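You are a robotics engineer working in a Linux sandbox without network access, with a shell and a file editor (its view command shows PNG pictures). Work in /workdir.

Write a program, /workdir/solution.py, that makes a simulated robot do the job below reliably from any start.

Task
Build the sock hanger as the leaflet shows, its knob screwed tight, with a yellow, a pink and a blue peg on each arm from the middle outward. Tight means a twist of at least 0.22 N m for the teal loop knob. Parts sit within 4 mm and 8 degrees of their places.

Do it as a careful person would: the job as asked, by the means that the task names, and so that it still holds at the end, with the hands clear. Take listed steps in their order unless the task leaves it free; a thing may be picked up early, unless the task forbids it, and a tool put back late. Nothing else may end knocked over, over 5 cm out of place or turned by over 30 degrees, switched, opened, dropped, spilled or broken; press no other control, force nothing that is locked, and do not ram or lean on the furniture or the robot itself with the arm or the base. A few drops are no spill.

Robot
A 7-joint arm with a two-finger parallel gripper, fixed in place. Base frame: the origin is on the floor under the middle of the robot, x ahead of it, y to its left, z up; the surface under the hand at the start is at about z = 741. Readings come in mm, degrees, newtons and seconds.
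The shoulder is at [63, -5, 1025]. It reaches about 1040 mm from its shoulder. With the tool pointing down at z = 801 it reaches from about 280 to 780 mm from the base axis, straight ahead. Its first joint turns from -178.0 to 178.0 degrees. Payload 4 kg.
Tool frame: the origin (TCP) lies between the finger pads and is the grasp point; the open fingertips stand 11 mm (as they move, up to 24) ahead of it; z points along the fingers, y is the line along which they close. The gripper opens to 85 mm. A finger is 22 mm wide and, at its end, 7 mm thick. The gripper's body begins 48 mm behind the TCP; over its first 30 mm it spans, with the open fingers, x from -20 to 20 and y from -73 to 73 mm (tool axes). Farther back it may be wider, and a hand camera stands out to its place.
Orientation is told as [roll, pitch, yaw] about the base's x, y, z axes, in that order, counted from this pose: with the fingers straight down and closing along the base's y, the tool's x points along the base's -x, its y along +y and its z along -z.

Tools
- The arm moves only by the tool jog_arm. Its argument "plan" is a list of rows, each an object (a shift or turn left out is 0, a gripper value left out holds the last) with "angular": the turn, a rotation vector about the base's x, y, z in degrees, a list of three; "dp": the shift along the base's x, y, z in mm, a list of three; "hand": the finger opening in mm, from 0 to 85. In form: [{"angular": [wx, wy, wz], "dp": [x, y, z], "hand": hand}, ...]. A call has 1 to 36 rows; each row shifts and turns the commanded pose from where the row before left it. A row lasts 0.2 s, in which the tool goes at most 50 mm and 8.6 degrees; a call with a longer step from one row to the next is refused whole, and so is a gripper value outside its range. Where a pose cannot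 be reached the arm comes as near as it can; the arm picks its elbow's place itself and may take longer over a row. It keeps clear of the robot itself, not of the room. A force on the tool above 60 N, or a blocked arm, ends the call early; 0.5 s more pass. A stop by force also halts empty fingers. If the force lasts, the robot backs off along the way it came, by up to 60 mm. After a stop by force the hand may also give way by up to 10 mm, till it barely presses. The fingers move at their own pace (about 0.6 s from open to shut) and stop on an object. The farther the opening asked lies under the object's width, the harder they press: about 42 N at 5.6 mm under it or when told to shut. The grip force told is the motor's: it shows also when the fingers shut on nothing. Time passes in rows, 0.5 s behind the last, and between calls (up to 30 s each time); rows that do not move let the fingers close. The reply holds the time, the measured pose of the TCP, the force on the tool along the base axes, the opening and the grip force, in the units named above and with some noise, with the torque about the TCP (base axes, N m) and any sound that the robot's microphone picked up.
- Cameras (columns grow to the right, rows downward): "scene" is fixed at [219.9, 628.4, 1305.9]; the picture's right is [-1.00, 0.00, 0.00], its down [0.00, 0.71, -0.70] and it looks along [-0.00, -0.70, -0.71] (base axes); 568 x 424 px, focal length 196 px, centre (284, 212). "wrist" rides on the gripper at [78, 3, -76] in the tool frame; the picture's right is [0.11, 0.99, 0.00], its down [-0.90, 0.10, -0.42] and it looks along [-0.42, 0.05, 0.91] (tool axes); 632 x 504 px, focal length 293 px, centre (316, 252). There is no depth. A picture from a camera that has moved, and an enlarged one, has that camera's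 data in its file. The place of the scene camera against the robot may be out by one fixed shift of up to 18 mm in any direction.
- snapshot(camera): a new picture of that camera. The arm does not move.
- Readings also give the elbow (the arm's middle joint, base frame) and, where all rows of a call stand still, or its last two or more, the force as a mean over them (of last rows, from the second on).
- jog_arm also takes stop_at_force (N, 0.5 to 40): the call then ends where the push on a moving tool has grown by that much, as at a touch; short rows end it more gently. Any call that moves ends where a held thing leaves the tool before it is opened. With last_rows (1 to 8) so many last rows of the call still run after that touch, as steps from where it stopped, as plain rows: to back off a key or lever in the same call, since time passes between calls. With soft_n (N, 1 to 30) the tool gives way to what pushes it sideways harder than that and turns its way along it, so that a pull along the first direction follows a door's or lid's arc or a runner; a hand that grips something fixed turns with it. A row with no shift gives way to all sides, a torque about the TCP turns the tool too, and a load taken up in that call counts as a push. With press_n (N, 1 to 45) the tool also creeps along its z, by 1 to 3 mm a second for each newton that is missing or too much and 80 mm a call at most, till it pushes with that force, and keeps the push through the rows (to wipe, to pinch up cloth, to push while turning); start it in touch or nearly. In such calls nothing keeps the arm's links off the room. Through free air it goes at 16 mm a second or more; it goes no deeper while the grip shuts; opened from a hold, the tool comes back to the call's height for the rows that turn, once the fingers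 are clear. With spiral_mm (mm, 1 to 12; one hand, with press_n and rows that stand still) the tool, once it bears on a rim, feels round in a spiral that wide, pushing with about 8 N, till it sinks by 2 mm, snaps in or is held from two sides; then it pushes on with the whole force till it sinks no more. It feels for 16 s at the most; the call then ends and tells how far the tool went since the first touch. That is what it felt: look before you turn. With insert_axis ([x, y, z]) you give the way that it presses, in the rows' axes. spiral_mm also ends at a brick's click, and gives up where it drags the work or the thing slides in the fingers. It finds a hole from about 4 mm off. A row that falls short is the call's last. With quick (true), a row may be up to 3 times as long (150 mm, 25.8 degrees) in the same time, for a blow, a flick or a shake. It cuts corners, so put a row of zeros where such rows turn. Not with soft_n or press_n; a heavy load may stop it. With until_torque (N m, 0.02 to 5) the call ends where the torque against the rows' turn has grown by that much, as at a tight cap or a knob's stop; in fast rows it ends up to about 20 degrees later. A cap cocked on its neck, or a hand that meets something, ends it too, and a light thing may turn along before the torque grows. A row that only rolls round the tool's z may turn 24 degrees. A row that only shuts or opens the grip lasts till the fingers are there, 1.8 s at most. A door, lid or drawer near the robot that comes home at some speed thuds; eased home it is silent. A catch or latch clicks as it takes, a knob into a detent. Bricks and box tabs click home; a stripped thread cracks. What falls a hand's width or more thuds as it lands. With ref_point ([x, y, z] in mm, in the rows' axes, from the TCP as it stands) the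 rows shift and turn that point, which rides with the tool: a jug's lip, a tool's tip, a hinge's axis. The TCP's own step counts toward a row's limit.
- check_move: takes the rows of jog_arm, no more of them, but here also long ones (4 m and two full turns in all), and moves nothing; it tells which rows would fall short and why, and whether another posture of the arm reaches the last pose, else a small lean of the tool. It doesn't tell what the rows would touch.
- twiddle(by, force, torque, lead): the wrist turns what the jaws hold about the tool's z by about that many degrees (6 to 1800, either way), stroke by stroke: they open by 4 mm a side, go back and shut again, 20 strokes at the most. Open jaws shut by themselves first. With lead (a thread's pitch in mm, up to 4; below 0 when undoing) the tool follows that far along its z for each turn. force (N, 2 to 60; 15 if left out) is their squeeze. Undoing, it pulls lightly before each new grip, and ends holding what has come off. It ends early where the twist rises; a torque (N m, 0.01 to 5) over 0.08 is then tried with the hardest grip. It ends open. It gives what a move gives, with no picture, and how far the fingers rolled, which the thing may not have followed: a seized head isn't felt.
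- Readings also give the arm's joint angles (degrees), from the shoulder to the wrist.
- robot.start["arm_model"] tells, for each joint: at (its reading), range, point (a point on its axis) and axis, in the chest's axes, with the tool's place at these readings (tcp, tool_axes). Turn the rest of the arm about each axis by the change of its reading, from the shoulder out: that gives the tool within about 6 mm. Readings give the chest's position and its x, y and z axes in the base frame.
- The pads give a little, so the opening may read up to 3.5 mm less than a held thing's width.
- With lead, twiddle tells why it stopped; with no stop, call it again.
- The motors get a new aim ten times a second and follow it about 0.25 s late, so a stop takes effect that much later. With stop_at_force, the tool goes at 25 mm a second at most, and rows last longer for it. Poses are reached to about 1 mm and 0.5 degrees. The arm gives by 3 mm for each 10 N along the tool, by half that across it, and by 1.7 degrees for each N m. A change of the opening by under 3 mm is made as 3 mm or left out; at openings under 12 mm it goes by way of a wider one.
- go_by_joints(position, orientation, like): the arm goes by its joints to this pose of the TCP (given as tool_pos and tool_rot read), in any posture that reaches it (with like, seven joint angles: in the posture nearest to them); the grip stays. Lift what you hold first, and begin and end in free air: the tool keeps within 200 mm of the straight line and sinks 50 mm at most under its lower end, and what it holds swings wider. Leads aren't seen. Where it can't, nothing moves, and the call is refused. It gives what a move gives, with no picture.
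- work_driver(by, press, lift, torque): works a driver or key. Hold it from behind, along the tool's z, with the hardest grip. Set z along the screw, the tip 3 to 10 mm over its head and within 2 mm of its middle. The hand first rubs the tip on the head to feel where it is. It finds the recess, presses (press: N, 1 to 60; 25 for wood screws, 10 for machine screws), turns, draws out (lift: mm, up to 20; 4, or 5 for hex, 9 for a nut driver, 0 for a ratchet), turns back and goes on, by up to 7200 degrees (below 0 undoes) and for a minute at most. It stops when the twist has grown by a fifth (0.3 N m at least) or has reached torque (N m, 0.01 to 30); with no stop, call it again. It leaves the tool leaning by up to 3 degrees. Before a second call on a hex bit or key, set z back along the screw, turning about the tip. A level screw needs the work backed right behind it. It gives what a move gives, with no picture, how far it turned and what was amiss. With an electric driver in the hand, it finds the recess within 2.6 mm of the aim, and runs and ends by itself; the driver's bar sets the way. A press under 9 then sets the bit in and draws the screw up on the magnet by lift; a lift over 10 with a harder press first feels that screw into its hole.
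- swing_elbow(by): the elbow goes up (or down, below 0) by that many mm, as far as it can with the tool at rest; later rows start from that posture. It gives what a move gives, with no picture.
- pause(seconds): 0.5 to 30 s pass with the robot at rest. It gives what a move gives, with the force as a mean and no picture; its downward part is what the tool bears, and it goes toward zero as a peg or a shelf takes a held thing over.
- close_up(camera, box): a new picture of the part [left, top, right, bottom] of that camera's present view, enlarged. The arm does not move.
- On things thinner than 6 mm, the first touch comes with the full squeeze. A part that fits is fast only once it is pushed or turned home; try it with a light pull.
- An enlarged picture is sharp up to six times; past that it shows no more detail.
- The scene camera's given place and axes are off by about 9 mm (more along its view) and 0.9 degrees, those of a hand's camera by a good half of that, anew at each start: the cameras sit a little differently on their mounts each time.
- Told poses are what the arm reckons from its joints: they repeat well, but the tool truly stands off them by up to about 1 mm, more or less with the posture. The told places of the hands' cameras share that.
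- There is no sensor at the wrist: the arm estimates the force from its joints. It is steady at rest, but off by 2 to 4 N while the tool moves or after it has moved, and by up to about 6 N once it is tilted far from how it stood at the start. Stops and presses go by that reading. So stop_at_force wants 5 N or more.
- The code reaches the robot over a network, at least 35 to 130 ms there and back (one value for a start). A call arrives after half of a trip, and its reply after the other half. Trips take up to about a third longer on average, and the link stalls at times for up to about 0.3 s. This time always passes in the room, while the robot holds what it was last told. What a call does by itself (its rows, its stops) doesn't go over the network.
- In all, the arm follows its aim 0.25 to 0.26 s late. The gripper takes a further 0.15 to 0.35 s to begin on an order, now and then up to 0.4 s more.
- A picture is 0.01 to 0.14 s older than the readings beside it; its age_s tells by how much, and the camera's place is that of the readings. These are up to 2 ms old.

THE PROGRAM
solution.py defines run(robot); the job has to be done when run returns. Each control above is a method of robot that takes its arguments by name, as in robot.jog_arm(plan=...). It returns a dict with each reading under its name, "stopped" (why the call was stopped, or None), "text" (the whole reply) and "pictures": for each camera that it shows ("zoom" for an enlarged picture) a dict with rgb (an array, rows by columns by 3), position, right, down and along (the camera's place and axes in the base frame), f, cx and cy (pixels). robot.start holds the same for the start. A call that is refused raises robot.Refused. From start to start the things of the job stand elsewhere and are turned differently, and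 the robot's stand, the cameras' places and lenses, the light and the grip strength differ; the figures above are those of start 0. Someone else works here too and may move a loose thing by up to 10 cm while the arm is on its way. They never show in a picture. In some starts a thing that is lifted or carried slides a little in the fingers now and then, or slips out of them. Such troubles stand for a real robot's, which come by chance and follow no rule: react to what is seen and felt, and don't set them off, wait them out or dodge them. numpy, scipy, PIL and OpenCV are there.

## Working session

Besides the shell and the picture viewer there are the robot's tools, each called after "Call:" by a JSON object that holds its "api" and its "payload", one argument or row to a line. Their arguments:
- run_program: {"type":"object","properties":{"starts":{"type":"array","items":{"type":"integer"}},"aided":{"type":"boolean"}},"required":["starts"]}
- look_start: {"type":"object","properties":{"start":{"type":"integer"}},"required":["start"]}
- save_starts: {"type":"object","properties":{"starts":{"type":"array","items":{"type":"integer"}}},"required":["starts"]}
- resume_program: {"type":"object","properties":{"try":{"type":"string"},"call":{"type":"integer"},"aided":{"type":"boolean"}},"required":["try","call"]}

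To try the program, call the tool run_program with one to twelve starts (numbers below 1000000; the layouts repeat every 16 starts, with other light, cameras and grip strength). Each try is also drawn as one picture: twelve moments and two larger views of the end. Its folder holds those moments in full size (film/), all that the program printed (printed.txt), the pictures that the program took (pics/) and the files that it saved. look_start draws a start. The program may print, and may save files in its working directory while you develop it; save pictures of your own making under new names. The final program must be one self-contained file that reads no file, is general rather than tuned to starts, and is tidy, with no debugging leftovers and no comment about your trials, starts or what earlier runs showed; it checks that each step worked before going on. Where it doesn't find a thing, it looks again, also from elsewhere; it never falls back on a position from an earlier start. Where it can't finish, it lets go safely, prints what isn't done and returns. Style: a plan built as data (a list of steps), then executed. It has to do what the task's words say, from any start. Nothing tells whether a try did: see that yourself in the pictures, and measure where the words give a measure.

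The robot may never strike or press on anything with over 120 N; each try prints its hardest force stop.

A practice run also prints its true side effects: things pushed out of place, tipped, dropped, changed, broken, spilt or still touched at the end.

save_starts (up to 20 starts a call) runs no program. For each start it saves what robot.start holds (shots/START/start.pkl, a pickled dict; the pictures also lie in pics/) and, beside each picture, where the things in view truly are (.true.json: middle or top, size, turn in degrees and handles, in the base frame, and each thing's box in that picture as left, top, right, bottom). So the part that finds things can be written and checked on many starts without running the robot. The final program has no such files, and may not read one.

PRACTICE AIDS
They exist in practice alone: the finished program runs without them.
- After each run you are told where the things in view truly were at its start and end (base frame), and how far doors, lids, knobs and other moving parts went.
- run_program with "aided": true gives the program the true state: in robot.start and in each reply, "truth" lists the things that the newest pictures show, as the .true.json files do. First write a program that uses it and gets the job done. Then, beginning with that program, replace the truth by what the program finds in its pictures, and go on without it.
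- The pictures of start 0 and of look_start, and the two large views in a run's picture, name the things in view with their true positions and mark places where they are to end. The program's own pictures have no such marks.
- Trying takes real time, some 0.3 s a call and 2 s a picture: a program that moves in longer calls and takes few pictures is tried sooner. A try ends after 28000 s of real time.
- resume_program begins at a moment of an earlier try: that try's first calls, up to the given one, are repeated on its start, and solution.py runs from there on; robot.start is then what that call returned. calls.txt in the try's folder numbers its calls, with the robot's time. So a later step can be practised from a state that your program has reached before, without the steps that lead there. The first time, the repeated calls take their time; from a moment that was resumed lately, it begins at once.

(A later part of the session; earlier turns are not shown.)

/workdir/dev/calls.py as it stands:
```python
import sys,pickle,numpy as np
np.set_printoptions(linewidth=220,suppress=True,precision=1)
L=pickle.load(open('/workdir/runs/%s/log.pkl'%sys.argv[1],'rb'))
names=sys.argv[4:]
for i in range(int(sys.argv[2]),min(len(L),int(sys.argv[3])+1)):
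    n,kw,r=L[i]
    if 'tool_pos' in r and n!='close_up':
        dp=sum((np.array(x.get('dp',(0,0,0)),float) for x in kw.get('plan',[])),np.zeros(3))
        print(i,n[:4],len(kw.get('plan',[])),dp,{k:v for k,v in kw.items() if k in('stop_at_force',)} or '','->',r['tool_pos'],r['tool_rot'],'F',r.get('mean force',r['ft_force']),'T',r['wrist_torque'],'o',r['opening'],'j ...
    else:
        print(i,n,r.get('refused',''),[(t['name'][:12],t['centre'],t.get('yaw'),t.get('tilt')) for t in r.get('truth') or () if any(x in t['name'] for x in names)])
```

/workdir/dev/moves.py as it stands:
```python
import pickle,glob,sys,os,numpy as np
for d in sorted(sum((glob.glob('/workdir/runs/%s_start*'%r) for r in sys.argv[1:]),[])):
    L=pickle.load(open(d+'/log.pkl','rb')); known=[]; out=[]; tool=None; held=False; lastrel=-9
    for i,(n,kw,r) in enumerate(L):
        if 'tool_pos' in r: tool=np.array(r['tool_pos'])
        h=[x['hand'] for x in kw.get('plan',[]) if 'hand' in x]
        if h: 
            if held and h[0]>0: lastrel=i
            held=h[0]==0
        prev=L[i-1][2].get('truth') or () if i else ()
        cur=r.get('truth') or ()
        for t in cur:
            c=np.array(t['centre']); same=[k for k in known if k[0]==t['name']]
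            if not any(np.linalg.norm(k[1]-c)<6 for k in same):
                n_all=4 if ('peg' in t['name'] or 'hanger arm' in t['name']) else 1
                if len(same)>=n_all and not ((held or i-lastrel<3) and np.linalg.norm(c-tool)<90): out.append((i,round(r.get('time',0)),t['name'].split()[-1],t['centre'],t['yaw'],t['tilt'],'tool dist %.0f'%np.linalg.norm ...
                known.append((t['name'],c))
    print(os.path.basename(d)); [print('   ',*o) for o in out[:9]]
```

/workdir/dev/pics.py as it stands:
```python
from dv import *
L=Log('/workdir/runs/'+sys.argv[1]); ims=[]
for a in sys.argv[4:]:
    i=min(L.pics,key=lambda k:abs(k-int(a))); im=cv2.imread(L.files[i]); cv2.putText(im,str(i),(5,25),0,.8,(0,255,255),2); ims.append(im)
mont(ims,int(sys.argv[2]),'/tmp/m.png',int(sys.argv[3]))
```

View /tmp/m.png

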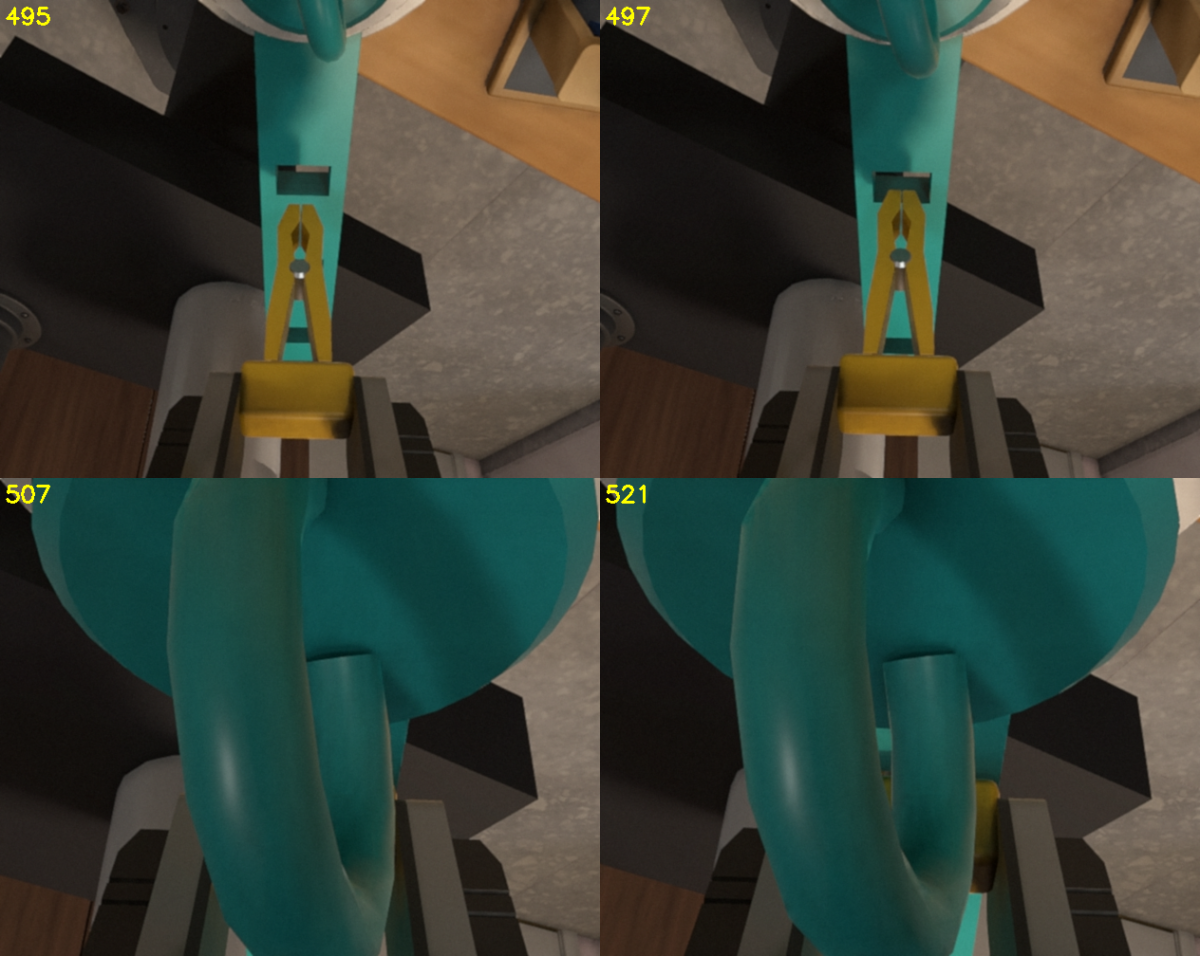

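```bash
cd /workdir && python3 dev/pics.py 020_start4 3 500 665 667 669 682 739 757; python3 dev/calls.py 020_start4 664 683 stand | cut -c1-220; grep -n "hanger \[\|host" runs/020_start4/out.txt | awk -F'[][]' '$2>=500 && $2<=670' | cut -c1-90
```

```text
664 jog_ 25 [-35.3 275.4   0.1]  -> [571.8, 187.4, 1081.3] [-0.4, 1.3, -21.6] F [0.26, 0.47, 0.61] T [-0.18, -0.17, -0.07] o 11.5 j [  6  38 -32  51  18  96 127]  
665 close_up  [('sock hanger ', [628.0, 326.0, 848.0], 113.0, 0)]
666 jog_ 5 [ -0.4  -1.7 -65.6]  -> [571.4, 185.3, 1015.4] [-0.3, 1.3, -21.7] F [1.37, -1.04, -1.78] T [0.16, 0.04, 0.01] o 11.5 j [  4  38 -32  63  19  85 126]  
667 close_up  [('sock hanger ', [628.0, 326.0, 848.0], 113.0, 0)]
668 jog_ 4 [ 1.3  0.3 -8.4] {'stop_at_force': 7.0} -> [573.3, 185.7, 1006.9] [-0.4, 2.0, -21.6] F [1.09, -0.55, -0.67] T [0.06, -0.01, -0.05] o 11.5 j [  4  39 -32  63  18  84 126]  
669 close_up  [('sock hanger ', [628.0, 326.0, 848.0], 113.0, 0)]
670 jog_ 3 [-1.1  0.2 -3.7] {'stop_at_force': 7.0} -> [572.1, 186.0, 1003.3] [-0.4, 2.0, -21.7] F [1.3, 1.23, 0.47] T [-0.28, 0.1, -0.02] o 11.5 j [  4  39 -32  64  18  84 126]  
671 jog_ 3 [ 0.1 -0.1 -2.1] {'stop_at_force': 7.0} -> [571.7, 185.6, 1001.9] [-0.3, 1.2, -21.7] F [-0.03, 1.25, 0.45] T [-0.26, -0.18, -0.06] o 11.5 j [  4  39 -32  65  19  83 126]  
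672 jog_ 5 [ 0.   0.  -4.5]  -> [571.9, 186.1, 996.9] [-0.3, 1.3, -21.6] F [0.76, 0.95, 1.15] T [-0.17, -0.08, 0.0] o 11.5 j [  4  39 -32  65  19  82 126]  
673 jog_ 4 [ 0.   0.  -2.5]  -> [571.9, 186.0, 994.7] [-0.3, 1.3, -21.6] F [-0.51, 0.65, 0.05] T [-0.16, -0.2, 0.0] o 11.5 j [  4  39 -32  66  19  82 126]  
674 jog_ 11 [  0.    0.  -43.7] {'stop_at_force': 15.0} -> [572.1, 185.8, 950.8] [-0.3, 1.3, -21.7] F [0.35, -0.65, 2.86] T [0.0, 0.04, -0.04] o 11.5 j [  3  41 -32  71  20  75 124]  
675 jog_ 3 [ 0.   0.  -1.2]  -> [571.9, 186.0, 950.2] [-0.3, 1.3, -21.6] F [0.37, -0.63, 2.94] T [0.01, 0.02, -0.02] o 11.5 j [  3  41 -32  71  20  75 124]  
676 jog_ 3 [ 0.   0.  -1.2]  -> [571.8, 185.9, 948.8] [-0.3, 1.2, -21.6] F [-0.27, -1.01, 2.74] T [0.07, -0.05, 0.0] o 11.5 j [  3  41 -32  71  20  74 124]  
677 jog_ 3 [ 0.   0.  -1.2]  -> [571.9, 185.9, 948.5] [-0.3, 1.1, -21.6] F [-0.72, -2.38, 4.0] T [0.22, -0.07, 0.01] o 11.5 j [  3  41 -32  71  20  74 124]  
678 jog_ 3 [ 0.   0.  -1.2]  -> [572.2, 185.7, 948.3] [-0.2, 0.9, -21.6] F [-1.35, -2.75, 6.05] T [0.22, -0.09, 0.03] o 11.5 j [  3  41 -32  72  20  74 124]  
679 jog_ 3 [ 0.   0.  -1.2]  -> [572.6, 185.6, 948.2] [-0.1, 0.8, -21.6] F [-1.73, -2.96, 7.31] T [0.22, -0.1, 0.01] o 11.5 j [  3  41 -32  72  20  74 124]  
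680 jog_ 3 [ 0.   0.  -1.2]  -> [572.9, 185.3, 948.2] [-0.1, 0.8, -21.6] F [-2.15, -3.14, 8.75] T [0.2, -0.05, 0.02] o 11.5 j [  3  41 -32  72  20  74 124]  
681 jog_ 3 [0.  0.  2.5]  -> [572.5, 185.5, 948.4] [-0.1, 0.8, -21.7] F [0.57, -2.79, 6.17] T [0.2, -0.06, -0.02] o 11.5 j [  3  41 -32  72  20  74 124]  
682 close_up  [('sock hanger ', [628.0, 326.0, 848.0], 113.0, 0)]
683 jog_ 9 [ 0.   0.  60.7]  -> [571.8, 186.3, 1006.5] [-0.2, 1.1, -21.6] F [1.38, 0.36, 0.85] T [-0.11, 0.17, -0.09] o 11.5 j [  4  38 -32  64  19  83 126]  
214:[510]   hanger [-1.7  0.3 -0.  -0.  -0.  -0. ] 0.83
216:[512]   host [-1.  -0.4  0.  -0.   0.   0.1] 0.56
218:[514]   host [-1.1 -0.5  0.1  0.   0.1  0.1] 0.56
225:[530]   hanger [ 0.1 -0.  -0.   0.   0.   0.3] 0.73
231:[550]   hanger [ 0.3 -2.2 -0.   0.  -0.  -0.2] 0.83
233:[552]   host [-0.5 -1.1  0.3 -0.2  0.2  0.5] 0.74
235:[554]   host [ 0.  -0.2  0.2 -0.2  0.2  0.2] 0.75
246:[584]   hanger [ 1.9 -1.1 -0.   0.   0.   0.6] 0.99
248:[586]   host [-0.3  0.3 -0.  -0.   0.  -0. ] 0.98
250:[588]   host [-0.1  0.4  0.1 -0.   0.2 -0.1] 0.97
259:[617]   hanger [-3.   4.9 -0.   0.  -0.   1. ] 0.94
262:[628]   hanger [-0.4  3.1  0.  -0.   0.  -0.3] 0.72
263:[630]   hanger [ 0.2  0.1  0.  -0.   0.   0.1] 0.74
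265:[632]   host [-0.   0.2 -0.   0.1  0.  -0.2] 0.84
267:[634]   host [ 0.3 -0.1  0.   0.1  0.1  0.1] 0.90
278:[665]   hanger [-2.   0.2  0.   0.   0.  -0.1] 0.76
280:[667]   host [-0.6 -0.7  0.   0.   0.   0.5] 0.41
282:[669]   host [-0.7 -0.6 -0.   0.  -0.   0.5] 0.44
```

View /tmp/m.png

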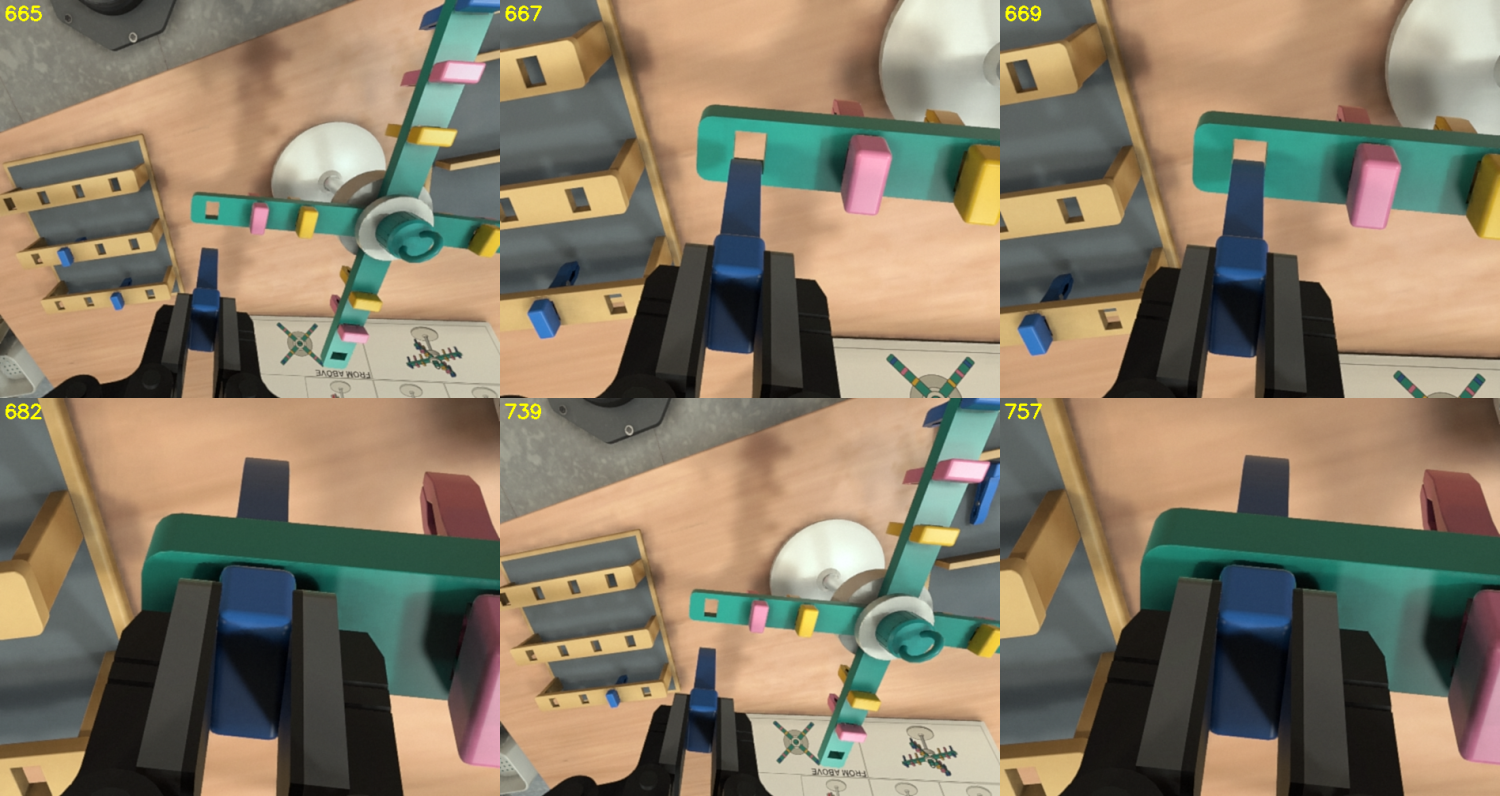

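```bash
cd /workdir && cat src/20_vision.py; cat dev/dv.py dev/rec.py
```

```text
# ---------------------------------------------------------------- pictures and model fitting

# Hue in degrees, its tolerance, and the saturations between which a colour starts to count.
COLOURS = {"teal": (176, 24, 0.14, 0.32), "blue": (223, 20, 0.12, 0.30), "pink": (336, 24, 0.10, 0.24)}


def likeness(rgb, colour, rare=False):
    """How well each pixel of an image agrees with a part's colour, from 0 to 1.

    Wood can be nearly yellow, so where that colour should be rare it has to stand out.
    """
    hue, saturation, value = cv2.split(cv2.cvtColor(np.asarray(rgb, np.float32), cv2.COLOR_RGB2HSV))
    if colour == "any":
        return np.ones_like(hue)
    if colour == "white":
        return np.clip((0.36 - saturation) / 0.16, 0, 1) * np.clip((value - 70) / 70, 0, 1)
    if colour == "dark":
        return np.clip((32 - saturation * (value + 40)) / 12, 0, 1) * np.clip((170 - value) / 40, 0, 1)
    if colour == "yellow":
        depth = saturation * hue * (np.abs(hue - 50) < 16)
        return np.clip((depth - max(20, np.percentile(depth, 92) if rare else 0)) / 6, 0, 1)
    centre, width, dull, vivid = COLOURS[colour]
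    return (np.clip(2.5 - 2 * np.abs(wrap(hue - centre)) / width, 0, 1)
            * np.clip((saturation - dull) / (vivid - dull), 0, 1) * np.clip((value - 10) / 15, 0, 1))


class View:
    """A picture with its pinhole camera; fix corrects the camera's told pose."""

    def __init__(self, picture, fix=np.eye(4), balance=(1, 1, 1)):
        left, _, right = np.linalg.svd(np.stack([picture[key] for key in ("right", "down", "along")], 1))
        self.told = pose(left @ right, picture["position"])
        self.raw = np.asarray(picture["rgb"], np.float32)
        self.size = np.array(self.raw.shape[1::-1])
        self.focus = picture["f"]
        self.centre = np.array([picture["cx"], picture["cy"]]) - 0.5
        self.tool = None
        self.blockers = []
        self.correct(fix, balance)

    def correct(self, fix, balance):
        self.frame, self.rgb, self.blurs = self.told @ fix, self.raw * np.float32(balance), {}

    @property
    def eye(self):
        return self.frame[:3, 3]

    def project(self, points, frame=None):
        local = carry(inverse(self.frame if frame is None else frame), points)
        return self.focus * local[..., :2] / np.maximum(local[..., 2:], 1) + self.centre

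    def inside(self, pixels, border=3):
        return np.all((pixels > border) & (pixels < self.size - 1 - border), axis=-1)

    def rays(self, pixels):
        flat = (np.asarray(pixels, float) - self.centre) / self.focus
        return np.concatenate([flat, np.ones_like(flat[..., :1])], -1) @ self.frame[:3, :3].T

    def on_level(self, pixels, z):
        rays = self.rays(pixels)
        return self.eye + rays * (z - self.eye[2]) / np.minimum(rays[..., 2:], -1e-3)

    def sample(self, pixels, blur=1):
        if blur not in self.blurs:
            self.blurs[blur] = cv2.GaussianBlur(self.rgb, (0, 0), blur)
        return cv2.remap(self.blurs[blur], np.asarray(pixels, np.float32), None, cv2.INTER_LINEAR,
                         borderMode=cv2.BORDER_REPLICATE)

    def shows(self, points, others=(), margin=1.0):
        """Which points lie in the picture with nothing known in front of them."""
        seen = self.inside(self.project(points))
        for thing in itertools.chain(self.blockers, others):
            seen &= ~thing.hides(self.eye, points, margin)
        return seen


def colours_at(points, views, others=()):
    """The colours of those points that the views show."""
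    return np.vstack([view.sample(view.project(points)[None])[0][view.shows(points, others)] for view in views])


def along_loop(corners, spacing):
    """Evenly spaced points of a closed polygon, and its direction at each."""
    sides = np.roll(corners, -1, 0) - corners
    lengths = np.linalg.norm(sides, axis=1) + 1e-9
    ends = np.cumsum(lengths)
    count = max(8, int(ends[-1] / spacing))
    walked = (np.arange(count) + 0.5) * ends[-1] / count
    side = np.searchsorted(ends, walked)
    return corners[side] + sides[side] * (1 - (ends[side] - walked) / lengths[side])[:, None], unit(sides[side])


def contour(shape, eye, spacing):
    """The shape's edges as seen from an eye in its own frame.

    Gives points, for each the direction across its sight line that leads off the coloured
    face, and whether it belongs to the outline.
    """
    ahead = swing(UP, shape.middle - eye + 1e-6)[:3, :3]
    points, tangents, owners = [], [], []
    for number, solid in enumerate(shape.solids):
        local = (solid.points - eye) @ ahead
        order = cv2.convexHull(np.float32(1000 * local[:, :2] / np.maximum(local[:, 2:], 1)), returnPoints=False)
        loop, direction = along_loop(solid.points[order[:, 0]], spacing)
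        points.append(loop)
        tangents.append(direction)
        owners.append(np.full(len(loop), number))
    for rim in shape.rims:
        if unit(eye - rim.corners.mean(0))[2] * rim.facing > 0.15:
            loop, direction = along_loop(rim.corners, spacing * (0.6 if rim.hole else 1))
            keep = rim.hole | (np.sum(np.cross(direction, UP) * unit(eye - loop), 1) > 0.15)
            points.append(loop[keep])
            tangents.append(direction[keep] * rim.facing * (1 if rim.hole else -1))
            owners.append(np.full(keep.sum(), -1))
    points, tangents, owners = np.vstack(points), np.vstack(tangents), np.concatenate(owners)
    outline, keep = owners >= 0, np.ones(len(points), bool)
    for number, solid in enumerate(shape.solids):
        foreign = outline & (owners != number)
        keep[foreign] &= ~solid.crossed(eye, points[foreign], 0.05, beyond=1.03 if shape.distinct else 9)
        keep[~outline] &= ~solid.crossed(eye, points[~outline], -0.1)
    for solid in shape.extras:
        keep &= ~solid.crossed(eye, points, 0)
    return points[keep], unit(np.cross(tangents, points - eye))[keep], outline[keep]


@dataclass
class Edges:
    """Model points, and for each the plane through the eye in which the picture shows it."""
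    points: np.ndarray
    planes: np.ndarray
    weights: np.ndarray

    def misses(self, in_camera):
        return np.sum(carry(in_camera, self.points) * self.planes, 1)


def find_edges(thing, view, reach, others=()):
    """Searches the picture, up to reach mm across the thing's contour, for its edges."""
    eye = carry(inverse(thing.frame), view.eye)
    per_mm = view.focus / np.linalg.norm(eye - thing.shape.middle)
    points, across, outline = contour(thing.shape, eye, max(0.7, 4 / per_mm, reach / 3))
    keep = view.shows(carry(thing.frame, points), others)
    if keep.sum() < 8:
        return Edges(np.zeros((0, 3)), np.zeros((0, 3)), np.zeros(0))
    points, across, outline = points[keep], across[keep], outline[keep]
    pixels = view.project(carry(thing.frame, points))
    planes = across @ thing.frame[:3, :3].T @ view.frame[:3, :3]
    normals = unit(planes[:, :2])
    tangents = normals[:, ::-1] * (-1, 1)

    span = max(2.5, reach * per_mm)
    step = max(0.75, span / 24)
    offsets = step * np.arange(-int(span / step) - 4, int(span / step) + 5)
    line = pixels[:, None] + offsets[:, None] * normals[:, None]
    profile = np.mean([view.sample(line + side * 1.5 * tangents[:, None], 0.8 if step < 1.6 else 1.6)
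                       for side in (-1, 0, 1)], axis=0)
    like = likeness(profile, thing.shape.colour)
    slope = np.linalg.norm(profile[:, 2:] - profile[:, :-2], axis=2)[:, 2:-2]
    within, without = like[:, :-8], like[:, 8:]
    if thing.shape.colour == "white":
        light = profile.mean(2)
        darker = np.clip((light[:, :-8] - light[:, 8:]) / 10, 0.1, 1)
        within = np.maximum(within, 0.4) * np.where(outline[:, None], 1, darker)
    contrast = slope[:, 1:-1] / (slope[:, 1:-1] + 3 + 0.06 * profile[:, 4:-4].max(2))
    peak = (slope[:, 1:-1] >= slope[:, :-2]) & (slope[:, 1:-1] > slope[:, 2:])
    strength = peak * contrast * (0.1 + 0.9 * within) * np.where(outline[:, None], 1 - 0.6 * without, 1)
    best = np.argmax(strength * np.exp(-0.5 * (offsets[4:-4] / span) ** 2), 1)
    each = np.arange(len(points))
    before, top, after = (slope[each, best + k] for k in range(3))
    found = offsets[4:-4][best] + step * np.clip((before - after) / (2 * (before - 2 * top + after) - 1e-6), -1, 1)

    flat = (pixels + found[:, None] * normals - view.centre) / view.focus
    planes = unit(np.c_[normals, -np.sum(normals * flat, 1)])
    return Edges(points, planes, np.clip((strength[each, best] - 0.08) / 0.17, 0, 1))


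def nudge(motion):
    return shift(*motion[:3]) @ turn(*motion[3:6])


def joint_edges(things, view, reach, others):
    """The edges of several things, in the frame of the first."""
    found = [find_edges(thing, view, reach, [other for other in (*others, *things) if other is not thing])
             for thing in things]
    points = [carry(inverse(things[0].frame) @ thing.frame, edges.points) for thing, edges in zip(things, found)]
    return Edges(np.vstack(points), np.vstack([edges.planes for edges in found]),
                 np.concatenate([edges.weights for edges in found]))


def fit(guess, views, slack=(8, 8, 8, 10, 10, 10), reach=5.0, others=(), axes=np.eye(4), riders=()):
    """Refines the pose of a thing, and of the riders that move with it, on one or more views.

    Slack is the expected error of the guess along and about the given axes. The result's
    quality is the share of its visible contour that lies on edges of the pictures.
    """
    pivot = pose(axes[:3, :3], guess.middle)
    start = inverse(pivot) @ guess.frame
    stiffness = 1 / np.r_[slack, np.full(3 * len(views) - 3, 0.3)] ** 2
    state = np.zeros(len(stiffness))
    pixel = max(np.linalg.norm(view.eye - guess.middle) / view.focus for view in views)
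    finest = max(2.0 if riders else 0.5, 2.5 * pixel)

    def frame_in(number):
        sway = state[3 + 3 * number:6 + 3 * number] if number else np.zeros(3)
        return shift(*sway) @ pivot @ nudge(state) @ start

    def things_in(number):
        return [thing.at(frame_in(number) @ inverse(guess.frame) @ thing.frame) for thing in (guess, *riders)]

    for span in np.r_[reach, np.geomspace(max(reach, finest), finest, 3 if riders else 5)]:
        edges = [joint_edges(things_in(k), view, span, others) for k, view in enumerate(views)]
        for tolerance in span * np.array([0.6, 0.4, 0.25, 0.18]):
            normal, pull = np.diag(stiffness), stiffness * state
            for k, (view, seen) in enumerate(zip(views, edges)):
                frame = frame_in(k)
                misses = seen.misses(inverse(view.frame) @ frame)
                planes = seen.planes @ view.frame[:3, :3].T
                slopes = np.zeros((len(misses), len(state)))
                slopes[:, :3] = planes @ pivot[:3, :3]
                levers = carry(inverse(pivot) @ frame, seen.points) - state[:3]
                slopes[:, 3:6] = np.radians(np.cross(levers, slopes[:, :3]))
                if k:
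                    slopes[:, 3 + 3 * k:6 + 3 * k] = planes
                weights = seen.weights / (1 + (misses / tolerance) ** 2) ** 2 / (2 * tolerance) ** 2
                normal += slopes.T @ (slopes * weights[:, None])
                pull += slopes.T @ (misses * weights)
            state -= np.linalg.solve(normal, pull)
    hits = np.concatenate([seen.weights * (np.abs(seen.misses(inverse(view.frame) @ frame_in(k))) < 0.5 * finest)
                           for k, (view, seen) in enumerate(zip(views, edges))])
    return guess.at(frame_in(0), hits.sum() / max(len(hits), 30))


def fill(thing, views, others=()):
    """The share of the thing's visible inside that has its colour."""
    colours = colours_at(carry(thing.frame, thing.shape.core), views, others)
    return likeness(colours[None], thing.shape.colour).mean() if len(colours) > 3 else 0.0
import sys,pickle,glob,json,os
sys.path.insert(0,'/workdir/dev')
os.system('python3 /workdir/dev/build.py')
import sol
from sol import *
from mont import mont
np.set_printoptions(linewidth=200,suppress=True,precision=2)
def draw(view,things,others=(),col=(0,0,255)):
    im=np.clip(view.rgb[:,:,::-1],0,255).astype(np.uint8).copy()
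    for t in things:
        eye=carry(inverse(t.frame),view.eye); per=view.focus/np.linalg.norm(eye-t.shape.middle)
        p,a,o=contour(t.shape,eye,max(.5,5/per)); P=carry(t.frame,p); k=view.shows(P,others)
        for u,kk in zip(view.project(P),k):
            if abs(u).max()<3000: cv2.circle(im,(int(u[0]*16),int(u[1]*16)),14,col if kk else (255,128,0),-1,cv2.LINE_AA,4)
        u=view.project(t.middle)
        if abs(u).max()<3000: cv2.putText(im,'%.2f'%t.quality,(int(u[0]),int(u[1])),0,.5,(255,255,255),1)
    return im
def desc(T): return np.r_[T[:3,3],Rotation.from_matrix(T[:3,:3]).as_euler('xyz',degrees=True)].round(2)
def toolof(r): return pose(Rotation.from_euler('xyz',r['tool_rot'],degrees=True).as_matrix()@np.diag([-1.,1,-1]),r['tool_pos'])
from scipy.spatial import cKDTree
def fit_dims(names,cases,rounds=4,reach=1.0,verbose=True):
    """cases: (make(), frame, views)"""
    x0=np.array([getattr(sol,n) for n in names],float); x=x0.copy(); frames=[c[1] for c in cases]
    def setp(x):
        for n,v in zip(names,x): setattr(sol,n,float(v))
    for it in range(rounds):
        setp(x); H=np.eye(len(x))/4; g=(x-x0)/4; allr=[]
        for ci,(make,_,views) in enumerate(cases):
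            t=fit(Thing('x',make(),frames[ci]),views,reach=1.5); frames[ci]=t.frame
            obs=[]
            for v in views:
                e=find_edges(t,v,reach if it<rounds-1 else reach/2); C=carry(inverse(v.frame)@t.frame,e.points); C=C-e.planes*(C*e.planes).sum(1)[:,None]; k=e.weights>.5; obs.append(C[k]/C[k,2:])
            def res(shape,m):
                out=[]
                for k,(v,o) in enumerate(zip(views,obs)):
                    F=shift(*(m[3+3*k:6+3*k] if k else (0,0,0)))@t.frame@nudge(m); M=inverse(v.frame)@F
                    p,a,_=contour(shape,inverse(M)[:3,3],.25); C=carry(M,p); A=a@M[:3,:3].T
                    j=cKDTree(C[:,:2]/C[:,2:]).query(o[:,:2])[1]; out.append(((o*C[j,2:]-C[j])*A[j]).sum(1))
                return np.concatenate(out)
            n=3+3*len(views); sh=make(); r=res(sh,np.zeros(n)); allr.append(r)
            Jp=np.array([(res(sh,.02*np.eye(n)[i])-r)/.02 for i in range(n)]).T; Jx=[]
            for i in range(len(x)):
                setp(x+.02*np.eye(len(x))[i]); Jx.append((res(make(),np.zeros(n))-r)/.02)
            setp(x); Jx=np.array(Jx).T
            tol=[.5,.3,.15,.1,.1,.1,.1][it]
            w=(1/(1+(r/tol)**2)**2/.2**2)*(abs(Jx).max(1)<3)*(abs(Jp).max(1)<4)
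            Hp=Jp.T@(Jp*w[:,None])+np.diag(np.r_[np.full(6,.01),np.full(n-6,1/.09)]); B=Jx.T@(Jp*w[:,None])
            H+=Jx.T@(Jx*w[:,None])-B@np.linalg.solve(Hp,B.T); g+=Jx.T@(r*w)-B@np.linalg.solve(Hp,Jp.T@(r*w))
        x=x-np.linalg.solve(H,g)
    setp(x); sd=np.sqrt(np.diag(np.linalg.inv(H)))
    print(', '.join('%s=%.2f(%.2f)'%a for a in zip(names,x,sd)),'| med',np.median(abs(np.concatenate(allr))).round(3))
    return [fit(Thing('x',c[0](),f),c[2],reach=1) for c,f in zip(cases,frames)]
class Log:
    def __init__(s,d):
        if isinstance(d,int): d=glob.glob('/workdir/runs/%03d_*'%d)[0]
        s.d=d; s.L=pickle.load(open(d+'/log.pkl','rb')); s.files={}
        fs=sorted(glob.glob(d+'/pics/*.png'),key=lambda f:int(os.path.basename(f).split('_')[0]))
        fs=[f for f in fs if not os.path.basename(f).startswith('000_')]
        s.pics=[i for i,(n,kw,r) in enumerate(s.L) if i and r['pictures']]
        s.files=dict(zip(s.pics,fs[-len(s.pics):] if len(fs)-len(s.pics) in (1,2) else fs))
    def pic(s,i):
        p=dict(list(s.L[i][2]['pictures'].values())[0]); p['rgb']=cv2.imread(s.files[i])[:,:,::-1].copy(); return p
    def reading(s,i):
        while 'tool_pos' not in s.L[i][2]: i-=1
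        return s.L[i][2]
    def view(s,i,fix=np.eye(4),bal=(1,1,1)):
        v=View(s.pic(i),fix,bal); r=s.reading(i); v.tool=toolof(r); v.blockers=[Thing('fingers',finger_shape(round(r['opening'])),v.tool)]; return v
def surveys():
    cal=pickle.load(open('/workdir/dev/cal.pkl','rb'))
    for d,(fix,hub,scale) in cal.items():
        L=Log(d); vs=[L.view(i,fix) for i in L.pics[7:13]]
        w=colours_at(carry(hub,scale*np.vstack([circle(35,1.5),circle(35,-146),circle(55,-146)])),vs+[L.view(i,fix) for i in L.pics[1:4]],[Thing('s',stand_shape(scale),hub)]); L.nw=(w.max(1)<248).sum(); w=np.median(w[w.max(1)<248],0); bal=w.mean()/w
        L.V=[L.view(i,fix,bal) for i in L.pics[:15]]; L.hub=hub; L.scale=scale; L.table=hub[2,3]-HUB_HEIGHT*scale; L.T=L.L[0][2]['truth']; L.n=int(d.split('start')[1]); L.white=w
        yield L
class End(BaseException): pass
class Replay:
    class Refused(Exception): pass
    def __init__(s,d,stop=None): s.log=Log(d); s.i=0; s.start=s.log.L[0][2]; s.stop=stop or len(s.log.L)-1
    def __getattr__(s,name):
        def call(**kw):
            s.i+=1
            if s.i>s.stop or s.log.L[s.i][0]!=name: raise End(s.i)
            r=dict(s.log.L[s.i][2])
            if 'refused' in r: raise s.Refused(r['refused'])
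            if r['pictures']: r['pictures']={list(r['pictures'])[0]:s.log.pic(s.i)}
            return r
        return call
def hsv(c): return cv2.cvtColor(np.float32(c).reshape(1,-1,3),cv2.COLOR_RGB2HSV)[0]*[1,100,1]
def state(d,call=None):
    """scout with the last state saved at or before call"""
    d=d if '/' in d else '/workdir/runs/'+d
    ns=sorted(int(os.path.basename(f)[5:-4]) for f in glob.glob(d+'/state[0-9]*.pkl')); n=max(k for k in ns if call is None or k<=call)
    R=Replay(d); R.i=0
    while R.log.L[R.i+1][0]!='snapshot': R.i+=1
    arm=Arm(R); sc=Scene(); L=R.log; arm.reading=L.reading(call or n)
    arm.fix,arm.balance,s,sc.table,(fx,lo,bu),held=pickle.load(open(d+'/state%d.pkl'%n,'rb')); sc.scale=s; sc.kinds=kinds_of(s)
    def mk(k,f): return Thing(k,stand_shape(s) if k=='stand' else foot_shape(s) if k=='foot' else leaflet_shape() if k=='leaflet' else sc.kinds[k].shape,f)
    sc.fixtures={n:mk(k,f) for n,k,f in fx}; sc.loose=[mk(k,f) for n,k,f in lo]; sc.hanger={n:mk(k,f) for n,k,f in bu}; arm.held=held and mk(*held)
    S=Scout(Pilot(arm,sc)); S.L=L; S.v=lambda i:L.view(i,arm.fix,arm.balance); return S
def zoomed(view,things,others=(),reach=None,size=560,margin=12):
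    """crop round things, with model contour and found edges"""
    p=view.project(np.vstack([t.points for t in things])); p=np.clip(p,0,view.size); a=p.min(0)-margin; n=(np.ptp(p,axis=0)+2*margin).max(); k=size/n
    im=cv2.warpAffine(np.clip(view.rgb[:,:,::-1],0,255).astype(np.uint8),np.float32([[k,0,-a[0]*k],[0,k,-a[1]*k]]),(size,size),flags=cv2.INTER_CUBIC)
    for t in things:
        e=find_edges(t,view,reach or 1,[o for o in (*others,*things) if o is not t]); P=carry(t.frame,e.points); m=e.misses(inverse(view.frame)@t.frame)
        Q=P-(e.planes@view.frame[:3,:3].T)*m[:,None]
        for u,q,w in zip((view.project(P)-a)*k,(view.project(Q)-a)*k,e.weights):
            cv2.circle(im,(int(u[0]*16),int(u[1]*16)),18,(0,0,255),-1,cv2.LINE_AA,4)
            if reach and w>.3: cv2.circle(im,(int(q[0]*16),int(q[1]*16)),18,(0,255,0) if w>.8 else (255,0,0),-1,cv2.LINE_AA,4)
    cv2.putText(im,' '.join('%.2f'%t.quality for t in things[:4]),(5,20),0,.6,(0,255,255),2)
    return im
def recorded(run):
    import pickle,traceback,time,builtins
    class Rec:
        def __init__(s,robot): s._r=robot; s.start=robot.start; s.Refused=robot.Refused; s.log=[('start',{},s._strip(robot.start))]; s.truth=robot.start.get('truth')
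        def _strip(s,r):
            r=dict(r); r['pictures']={k:{kk:vv for kk,vv in v.items() if kk!='rgb'} for k,v in r.get('pictures',{}).items()}; return r
        def __getattr__(s,name):
            def call(**kw):
                try: r=getattr(s._r,name)(**kw)
                except s.Refused as e:
                    s.log.append((name,kw,{'refused':str(e),'pictures':{}})); raise
                s.log.append((name,kw,s._strip(r)))
                if r.get('truth'): s.truth=r['truth']
                if len(s.log)%50==0: pickle.dump(s.log,open('log.pkl','wb'))
                return r
            return call
    def wrapped(robot):
        rec=Rec(robot); out=open('out.txt','w')
        def pr(*a,**k): builtins.print('[%d]'%(len(rec.log)-1),*a,file=out,flush=True)
        globals()['print']=pr; globals()['REC']=rec
        np.set_printoptions(linewidth=200,suppress=True,precision=2)
        try: run(rec)
        except Exception: pr('CRASH',traceback.format_exc()); builtins.print('CRASH')
        finally: pickle.dump(rec.log,open('log.pkl','wb'))
    return wrapped

def save_state(scout,tag=''):
    import pickle
    arm,scene,pilot=scout.arm,scout.scene,scout.pilot
    pickle.dump((arm.fix,arm.balance,scene.scale,scene.table,[[(k,t.kind,t.frame) for k,t in d] for d in (scene.fixtures.items(),enumerate(scene.loose),scene.hanger.items())],arm.held and (arm.held.kind,arm.held.frame)),open('state%d.pkl'%(len(REC.log)-1),'wb')); note('SAVED',tag)
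def restore(robot,d,call):
    import pickle
    d='/workdir/runs/'+d; first=pickle.load(open(d+'/log.pkl','rb'))[0][2]
    r=robot.pause(seconds=.5); robot.start={**first,**r,'arm_model':first['arm_model']}; robot.log[0]=('start',{},robot.start)
    arm=Arm(robot); sc=Scene(); pilot=Pilot(arm,sc); scout=Scout(pilot)
    arm.fix,arm.balance,s,sc.table,(fx,lo,bu),held=pickle.load(open(d+'/state%d.pkl'%call,'rb')); sc.scale=s; sc.kinds=kinds_of(s)
    def mk(k,f): return Thing(k,stand_shape(s) if k=='stand' else foot_shape(s) if k=='foot' else leaflet_shape() if k=='leaflet' else sc.kinds[k].shape,f)
    sc.fixtures={n:mk(k,f) for n,k,f in fx}; sc.loose=[mk(k,f) for n,k,f in lo]; sc.hanger={n:mk(k,f) for n,k,f in bu}
    arm.held=held and mk(*held)
    return scout
def builder(robot,d,call):
    scout=restore(robot,d,call); b=Builder.__new__(Builder); b.scout=scout; b.arm,b.scene,b.pilot=scout.arm,scout.scene,scout.pilot; b.handler=Handler(scout); b.planner=b.handler.planner; b.clamped='knob' in b.scene.hanger
    return b
def truth(*names):
    for t in REC.truth or ():
        if any(n in t['name'] for n in names): note('   TRUTH',{k:v for k,v in t.items() if k not in('box','boxes')})
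```

```bash
cd /workdir && awk -F'[][]' '$2>=780' runs/020_start2/out.txt | cut -c1-110 | head -40; echo; awk -F'[][]' '$2>=440' runs/020_start13/out.txt | cut -c1-170 | head -14;  python3 dev/calls.py 020_start13 452 459 | cut -c1-200
```

```text
[780]   seen [ 1.5 -1.1  0.   0.   0.   0.2] 0.75
[785]   shut 23.10 [ 0.3  0.1 -0.2 -0.1 -0.4 -0.1] [ 2.28 -0.25  1.82]
[789]   hanger [ 0.3  0.3  0.   0.  -0.   0.4] 0.85
[792]   held [ 4.1 -0.2 -1.3 -0.1  4.1  0. ] 0.66 23.10 
[792]   host [-0.2  0.5 -0.3  0.  -0.3 -0.2] 0.99
[794]   held [ 0.2 -0.1  0.1  0.1  0.1 -0. ] 0.63 23.10 
[794]   host [-0.5 -0.   0.  -0.   0.   0. ] 0.93
[797]   stir 3.50 [ 0.27 -0.38  3.62] [-0.86 -3.38  8.37]
[798]   stir 3.50 [0.57 0.02 3.62] [ 0.91 -2.26  7.94]
[799]   entered 3.50 [0.77 0.02 3.62] [ 0.32 -1.22  8.82]
[801]   held [ 0.2  0.1  0.2 -0.1  0.5  0.2] 0.66 23.10 
[801]   host [ 0.2 -0.1  0.1 -0.   0.1  0.3] 0.97
[803]   held [ 0.3 -0.   0.1  0.  -0.1  0. ] 0.62 23.10 
[803]   host [-0.2  0.  -0.  -0.  -0.   0. ] 0.90
[806]   stir 3.50 [0.68 0.64 4.01] [ 0.39 -0.75 10.02]
[807]   stir 3.50 [0.68 0.54 4.31] [-0.07 -1.46  9.4 ]
[808]   entered 3.50 [ 0.68 -0.16  4.21] [ 1.04 -2.24  8.57]
[810]   held [ 0.1  0.   0.3 -0.1  1.2  0.1] 0.67 23.10 
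[810]   host [ 0.3  0.1  0.  -0.   0.  -0.4] 0.99
[812]   held [ 0.2  0.   0.1 -0.   0.3  0.1] 0.63 23.10 
[812]   host [-0.1 -0.1 -0.  -0.  -0.   0. ] 0.96
[815]   entered 3.50 [-0.4   0.19 -2.76] [ 0.52 -1.41 -1.54]
[816]   entered 6 [-0.   -0.11 -5.36] [-0.42 -1.81 -1.4 ]
[817]   creep stop (np.float64(22.491686514812052), np.float64(0.32024934768519103)) [-0.42 -1.81 -1.4 ] [-3.6
[827]   pressed 8 4.09 8.76
[829]   held [ -2.2  -0.3  -1.8  -0.1 -13.4  -0.1] 0.91 23.10 
[829]   down 1 [ -3.3  -0.3   0.    0.1 -13.1  -0.4] [-0.15 -3.66  7.47]
[830] Trying again to hang a blue peg in each outer slot, as the blue peg does not go in.
[830] Trying again to hang a blue peg in each outer slot, as the blue peg cannot be set down with this grip.
[830] Trying again to hang a blue peg in each outer slot, as the blue peg cannot be set down with this grip.
[830] Trying again to hang a blue peg in each outer slot, as the blue peg cannot be set down with this grip.
[830] Trying again to hang a blue peg in each outer slot, as the blue peg cannot be set down with this grip.
[830] Stopped, as the blue peg cannot be set down with this grip. Not done: hang a blue peg in each outer slot
[830] The hand is not clear, as the blue peg cannot be set down with this grip.

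[441]   pressed 4 2.24 8.75
[443]   held [-0.2 -0.   0.   0.1 -0.3  0. ] 0.98 11.10 
[443]   down 1 [-1.  -0.1 -0.1 -0.2 -0.3  0.1] [-0.18 -1.03  5.42]
[446]   sighting yellow peg on arm 4 [   1.2   -0.1    1.    -0.2   -0.8 -179.7] 1.00
[446] SAVED pink peg
[446] take pink peg [636.2 136.3 814.9  -0.    0.   99.4] grip [  -0.    -2.7   28.3 -180.    12.   -90. ] 11.29 0.07 10
[450]   hanger [ 0.6  0.3  0.   0.   0.  -0.2] 0.99
[452]   seen [-0.4 -0.1  0.  -0.  -0.   7.5] 0.74
[457]   shut 11.10 [ 0.2  0.5 -0.   0.5 -0.   0.1] [-0.16 -0.3   0.5 ]
[459] Trying again to hang a pink peg in each middle slot, as the arm does not get where it is sent.
[459] Trying again to hang a pink peg in each middle slot, as the pink peg cannot be set down with this grip.
[459] Trying again to hang a pink peg in each middle slot, as the pink peg cannot be set down with this grip.
[459] Trying again to hang a pink peg in each middle slot, as the pink peg cannot be set down with this grip.
[459] Trying again to hang a pink peg in each middle slot, as the pink peg cannot be set down with this grip.
452 close_up  []
453 jog_ 4 [ -5.1   0.5 -22.4]  -> [644.6, 139.0, 874.4] [0.1, -11.9, -163.3] F [-0.35, -1.28, 0.11] T [0.2, 0.05, 0.0] o 31.1 j [14 58  0 44  1 89  3]  
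454 jog_ 5 [ -2.1  -1.2 -13.7] {'stop_at_force': 7.0} -> [643.2, 137.4, 861.1] [0.1, -11.9, -163.3] F [-0.22, -2.57, 0.58] T [0.45, 0.01, 0.01] o 31.1 j [13 59  0 46  1 87  3]  
455 jog_ 5 [ -3.5  -0.4 -14.1] {'stop_at_force': 7.0} -> [639.0, 137.6, 846.9] [0.1, -11.9, -162.8] F [-0.61, -1.4, -0.67] T [0.1, -0.08, -0.04] o 31.1 j [13 59 -1 49  1 84  3]  
456 jog_ 3 [-0.1 -0.9 -3.8] {'stop_at_force': 7.0} -> [639.2, 136.3, 843.0] [-0.4, -12.0, -163.2] F [-0.37, -0.01, 0.3] T [0.13, 0.07, -0.1] o 31.1 j [13 59 -1 49  1 84  3]  
457 jog_ 3 [0. 0. 0.]  -> [639.2, 136.3, 843.1] [-0.4, -12.0, -163.2] F [-0.16, -0.3, 0.5] T [0.08, 0.04, -0.11] o 11.1 j [13 59 -1 49  1 84  3]  
458 jog_ 8 [ 0.   0.  56.9]  -> [639.4, 136.1, 900.5] [-0.4, -12.0, -163.2] F [-0.21, -0.58, 0.07] T [0.13, 0.14, -0.01] o 11.1 j [13 56 -1 44  1 92  3]  
459 jog_ 8 [-25.9  -6.2 180.5]  -> [621.2, 131.3, 1062.0] [0.1, -11.6, -163.3] F [0.8, -0.2, -0.1] T [0.08, 0.21, -0.03] o 11.1 j [ 13  53   0  21   1 118   4]  
```

```bash
cd /workdir && grep -n "take blue" runs/020_start2/out.txt | tail -1 | cut -c1-170; python3 dev/pics.py 020_start2 3 500 780 789 792 794 812 829
```

```text
307:[774] take blue peg [439.2  17.4 807.    0.1   0.  -87.4] grip [  5.2   0.   28.6 180.   24.    0. ] 23.31 1.28 10
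```

View /tmp/m.png

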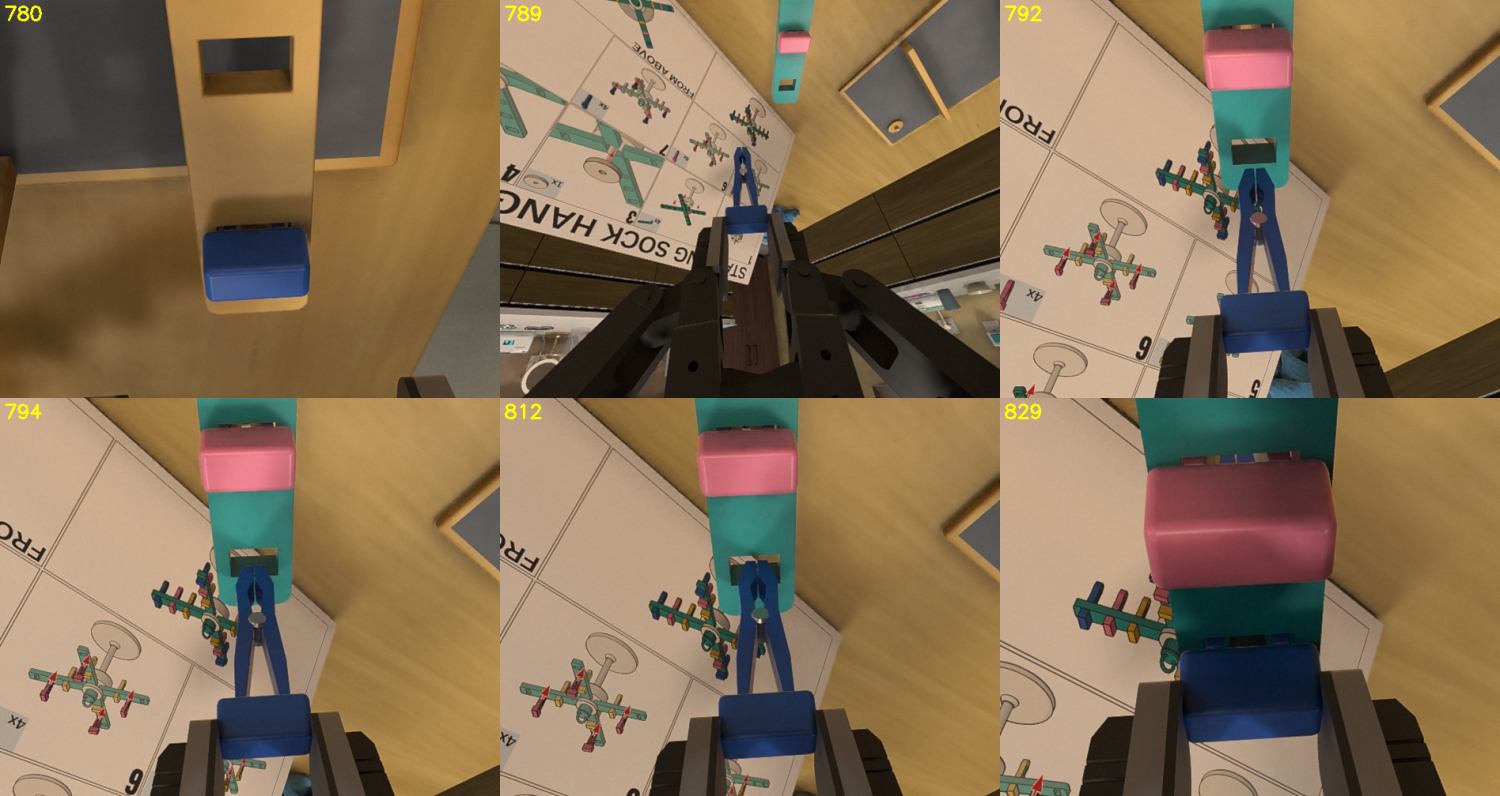

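```bash
cd /workdir && awk -F'[][]' '$2>=470 && $2<=530' runs/020_start12/out.txt | cut -c1-150 ; python3 dev/moves.py 020 2>/dev/null | grep -A12 "start12" | cut -c1-160 | head -24
```

```text
[472]   shut 11.20 [-0.3 -0.1 -0.1 -0.   0.   0.2] [-0.97  0.3   1.21]
[476]   hanger [-0.6 -0.1 -0.   0.   0.  -0.1] 0.92
[478]   held [-0.1 -1.5 -0.5 -0.1 -0.2 -0.1] 0.86 11.20 
[478]   host [ 0.1 -0.4  0.  -0.2  0.   0.1] 0.82
[480]   held [-0.   0.1 -0.2  0.  -0.  -0. ] 0.88 11.20 
[480]   host [-0.   0.1  0.1 -0.1  0.2  0. ] 0.79
[483]   entered 3.50 [ 0.63 -0.04 -4.06] [-1.    0.74 -0.22]
[484]   entered 6 [ 0.43  0.16 -6.46] [-1.86  1.36 -0.64]
[490]   pressed 4 4.58 9.01
[492]   held [ 0.1  1.8 -1.2 19.6  0.1 -0.1] 0.94 11.20 
[492]   down 1 [-0.5  0.8  1.  19.1  0.1 -0. ] [1.77 1.86 6.54]
[494]   held [-0.   1.2 -0.2 -0.  -0.7  0.2] 0.48 11.20 blind
[494]   host [-0.3  0.3 -0.1 -0.1 -0.   1.5] 0.69
[496]   held [ 0.1 -1.  -0.2  0.   0.2 -0.1] 0.52 11.20 blind
[496]   host [ 0.4 -0.  -0.  -0.1  0.   0. ] 0.72
[499]   entered 3.50 [-0.39 -0.4  -3.3 ] [1.15 1.82 1.04]
[500]   entered 6 [ 0.21 -0.2  -4.8 ] [1.95 0.98 1.81]
[504]   pressed 2 6.75 8.56
[506]   held [-0.   0.1 -0.4  0.  -0.2  0. ] 0.48 11.20 blind
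[506]   down 1 [ 1.9 -3.4  3.9 -0.7 -0.6  0.2] [5.7  4.88 6.08]
[509]   sighting yellow peg on arm 2 [ 0.7  0.1  0.  -0.   0.6  0.8] 0.00
[512]   hanger [-0.2 -0.6 -0.   0.  -0.  -0.3] 0.11
[516]   hanger sought [-4.1  8.2  0.  -0.  -0.   8.3] 0.85
[523]   by joints [53.9, 56.8, 50.0, 18.5, 0.1, 117.3, -30.6] [ 46.83  55.9    0.    16.39  41.78 120.72 -39.07] None
[526]   sighting yellow peg on arm 2 [-0.5 -0.  -0.  -0.  -0.3  1.8] 0.00
[526] Trying again to hang a yellow peg in each inner slot, as the yellow peg on arm 2 is not in its place.
[529]   hanger [ 0.1 -0.5  0.   0.  -0.   0. ] 0.80
020_start12
    228 468 arm [640.0, 463.0, 775.0] 0.0 0 tool dist 100
    404 940 knob [699.0, 152.0, 945.0] 73.0 0 tool dist 6
    501 1126 stand [693.0, 157.0, 841.0] -98.0 0 tool dist 123
    501 1126 arm [765.0, 210.0, 896.0] 37.0 0 tool dist 119
    501 1126 arm [746.0, 85.0, 896.0] -53.0 0 tool dist 162
    502 1127 arm [621.0, 102.0, 896.0] -143.0 0 tool dist 125
    507 1133 peg [582.0, 258.0, 750.0] 179.0 89 tool dist 214
    620 1309 arm [771.0, 194.0, 896.0] 30.0 0 tool dist 120
    620 1309 arm [647.0, 225.0, 896.0] 122.0 0 tool dist 161
020_start13
    284 612 knob [618.0, 322.0, 950.0] 81.0 0 tool dist 5
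020_start14
```

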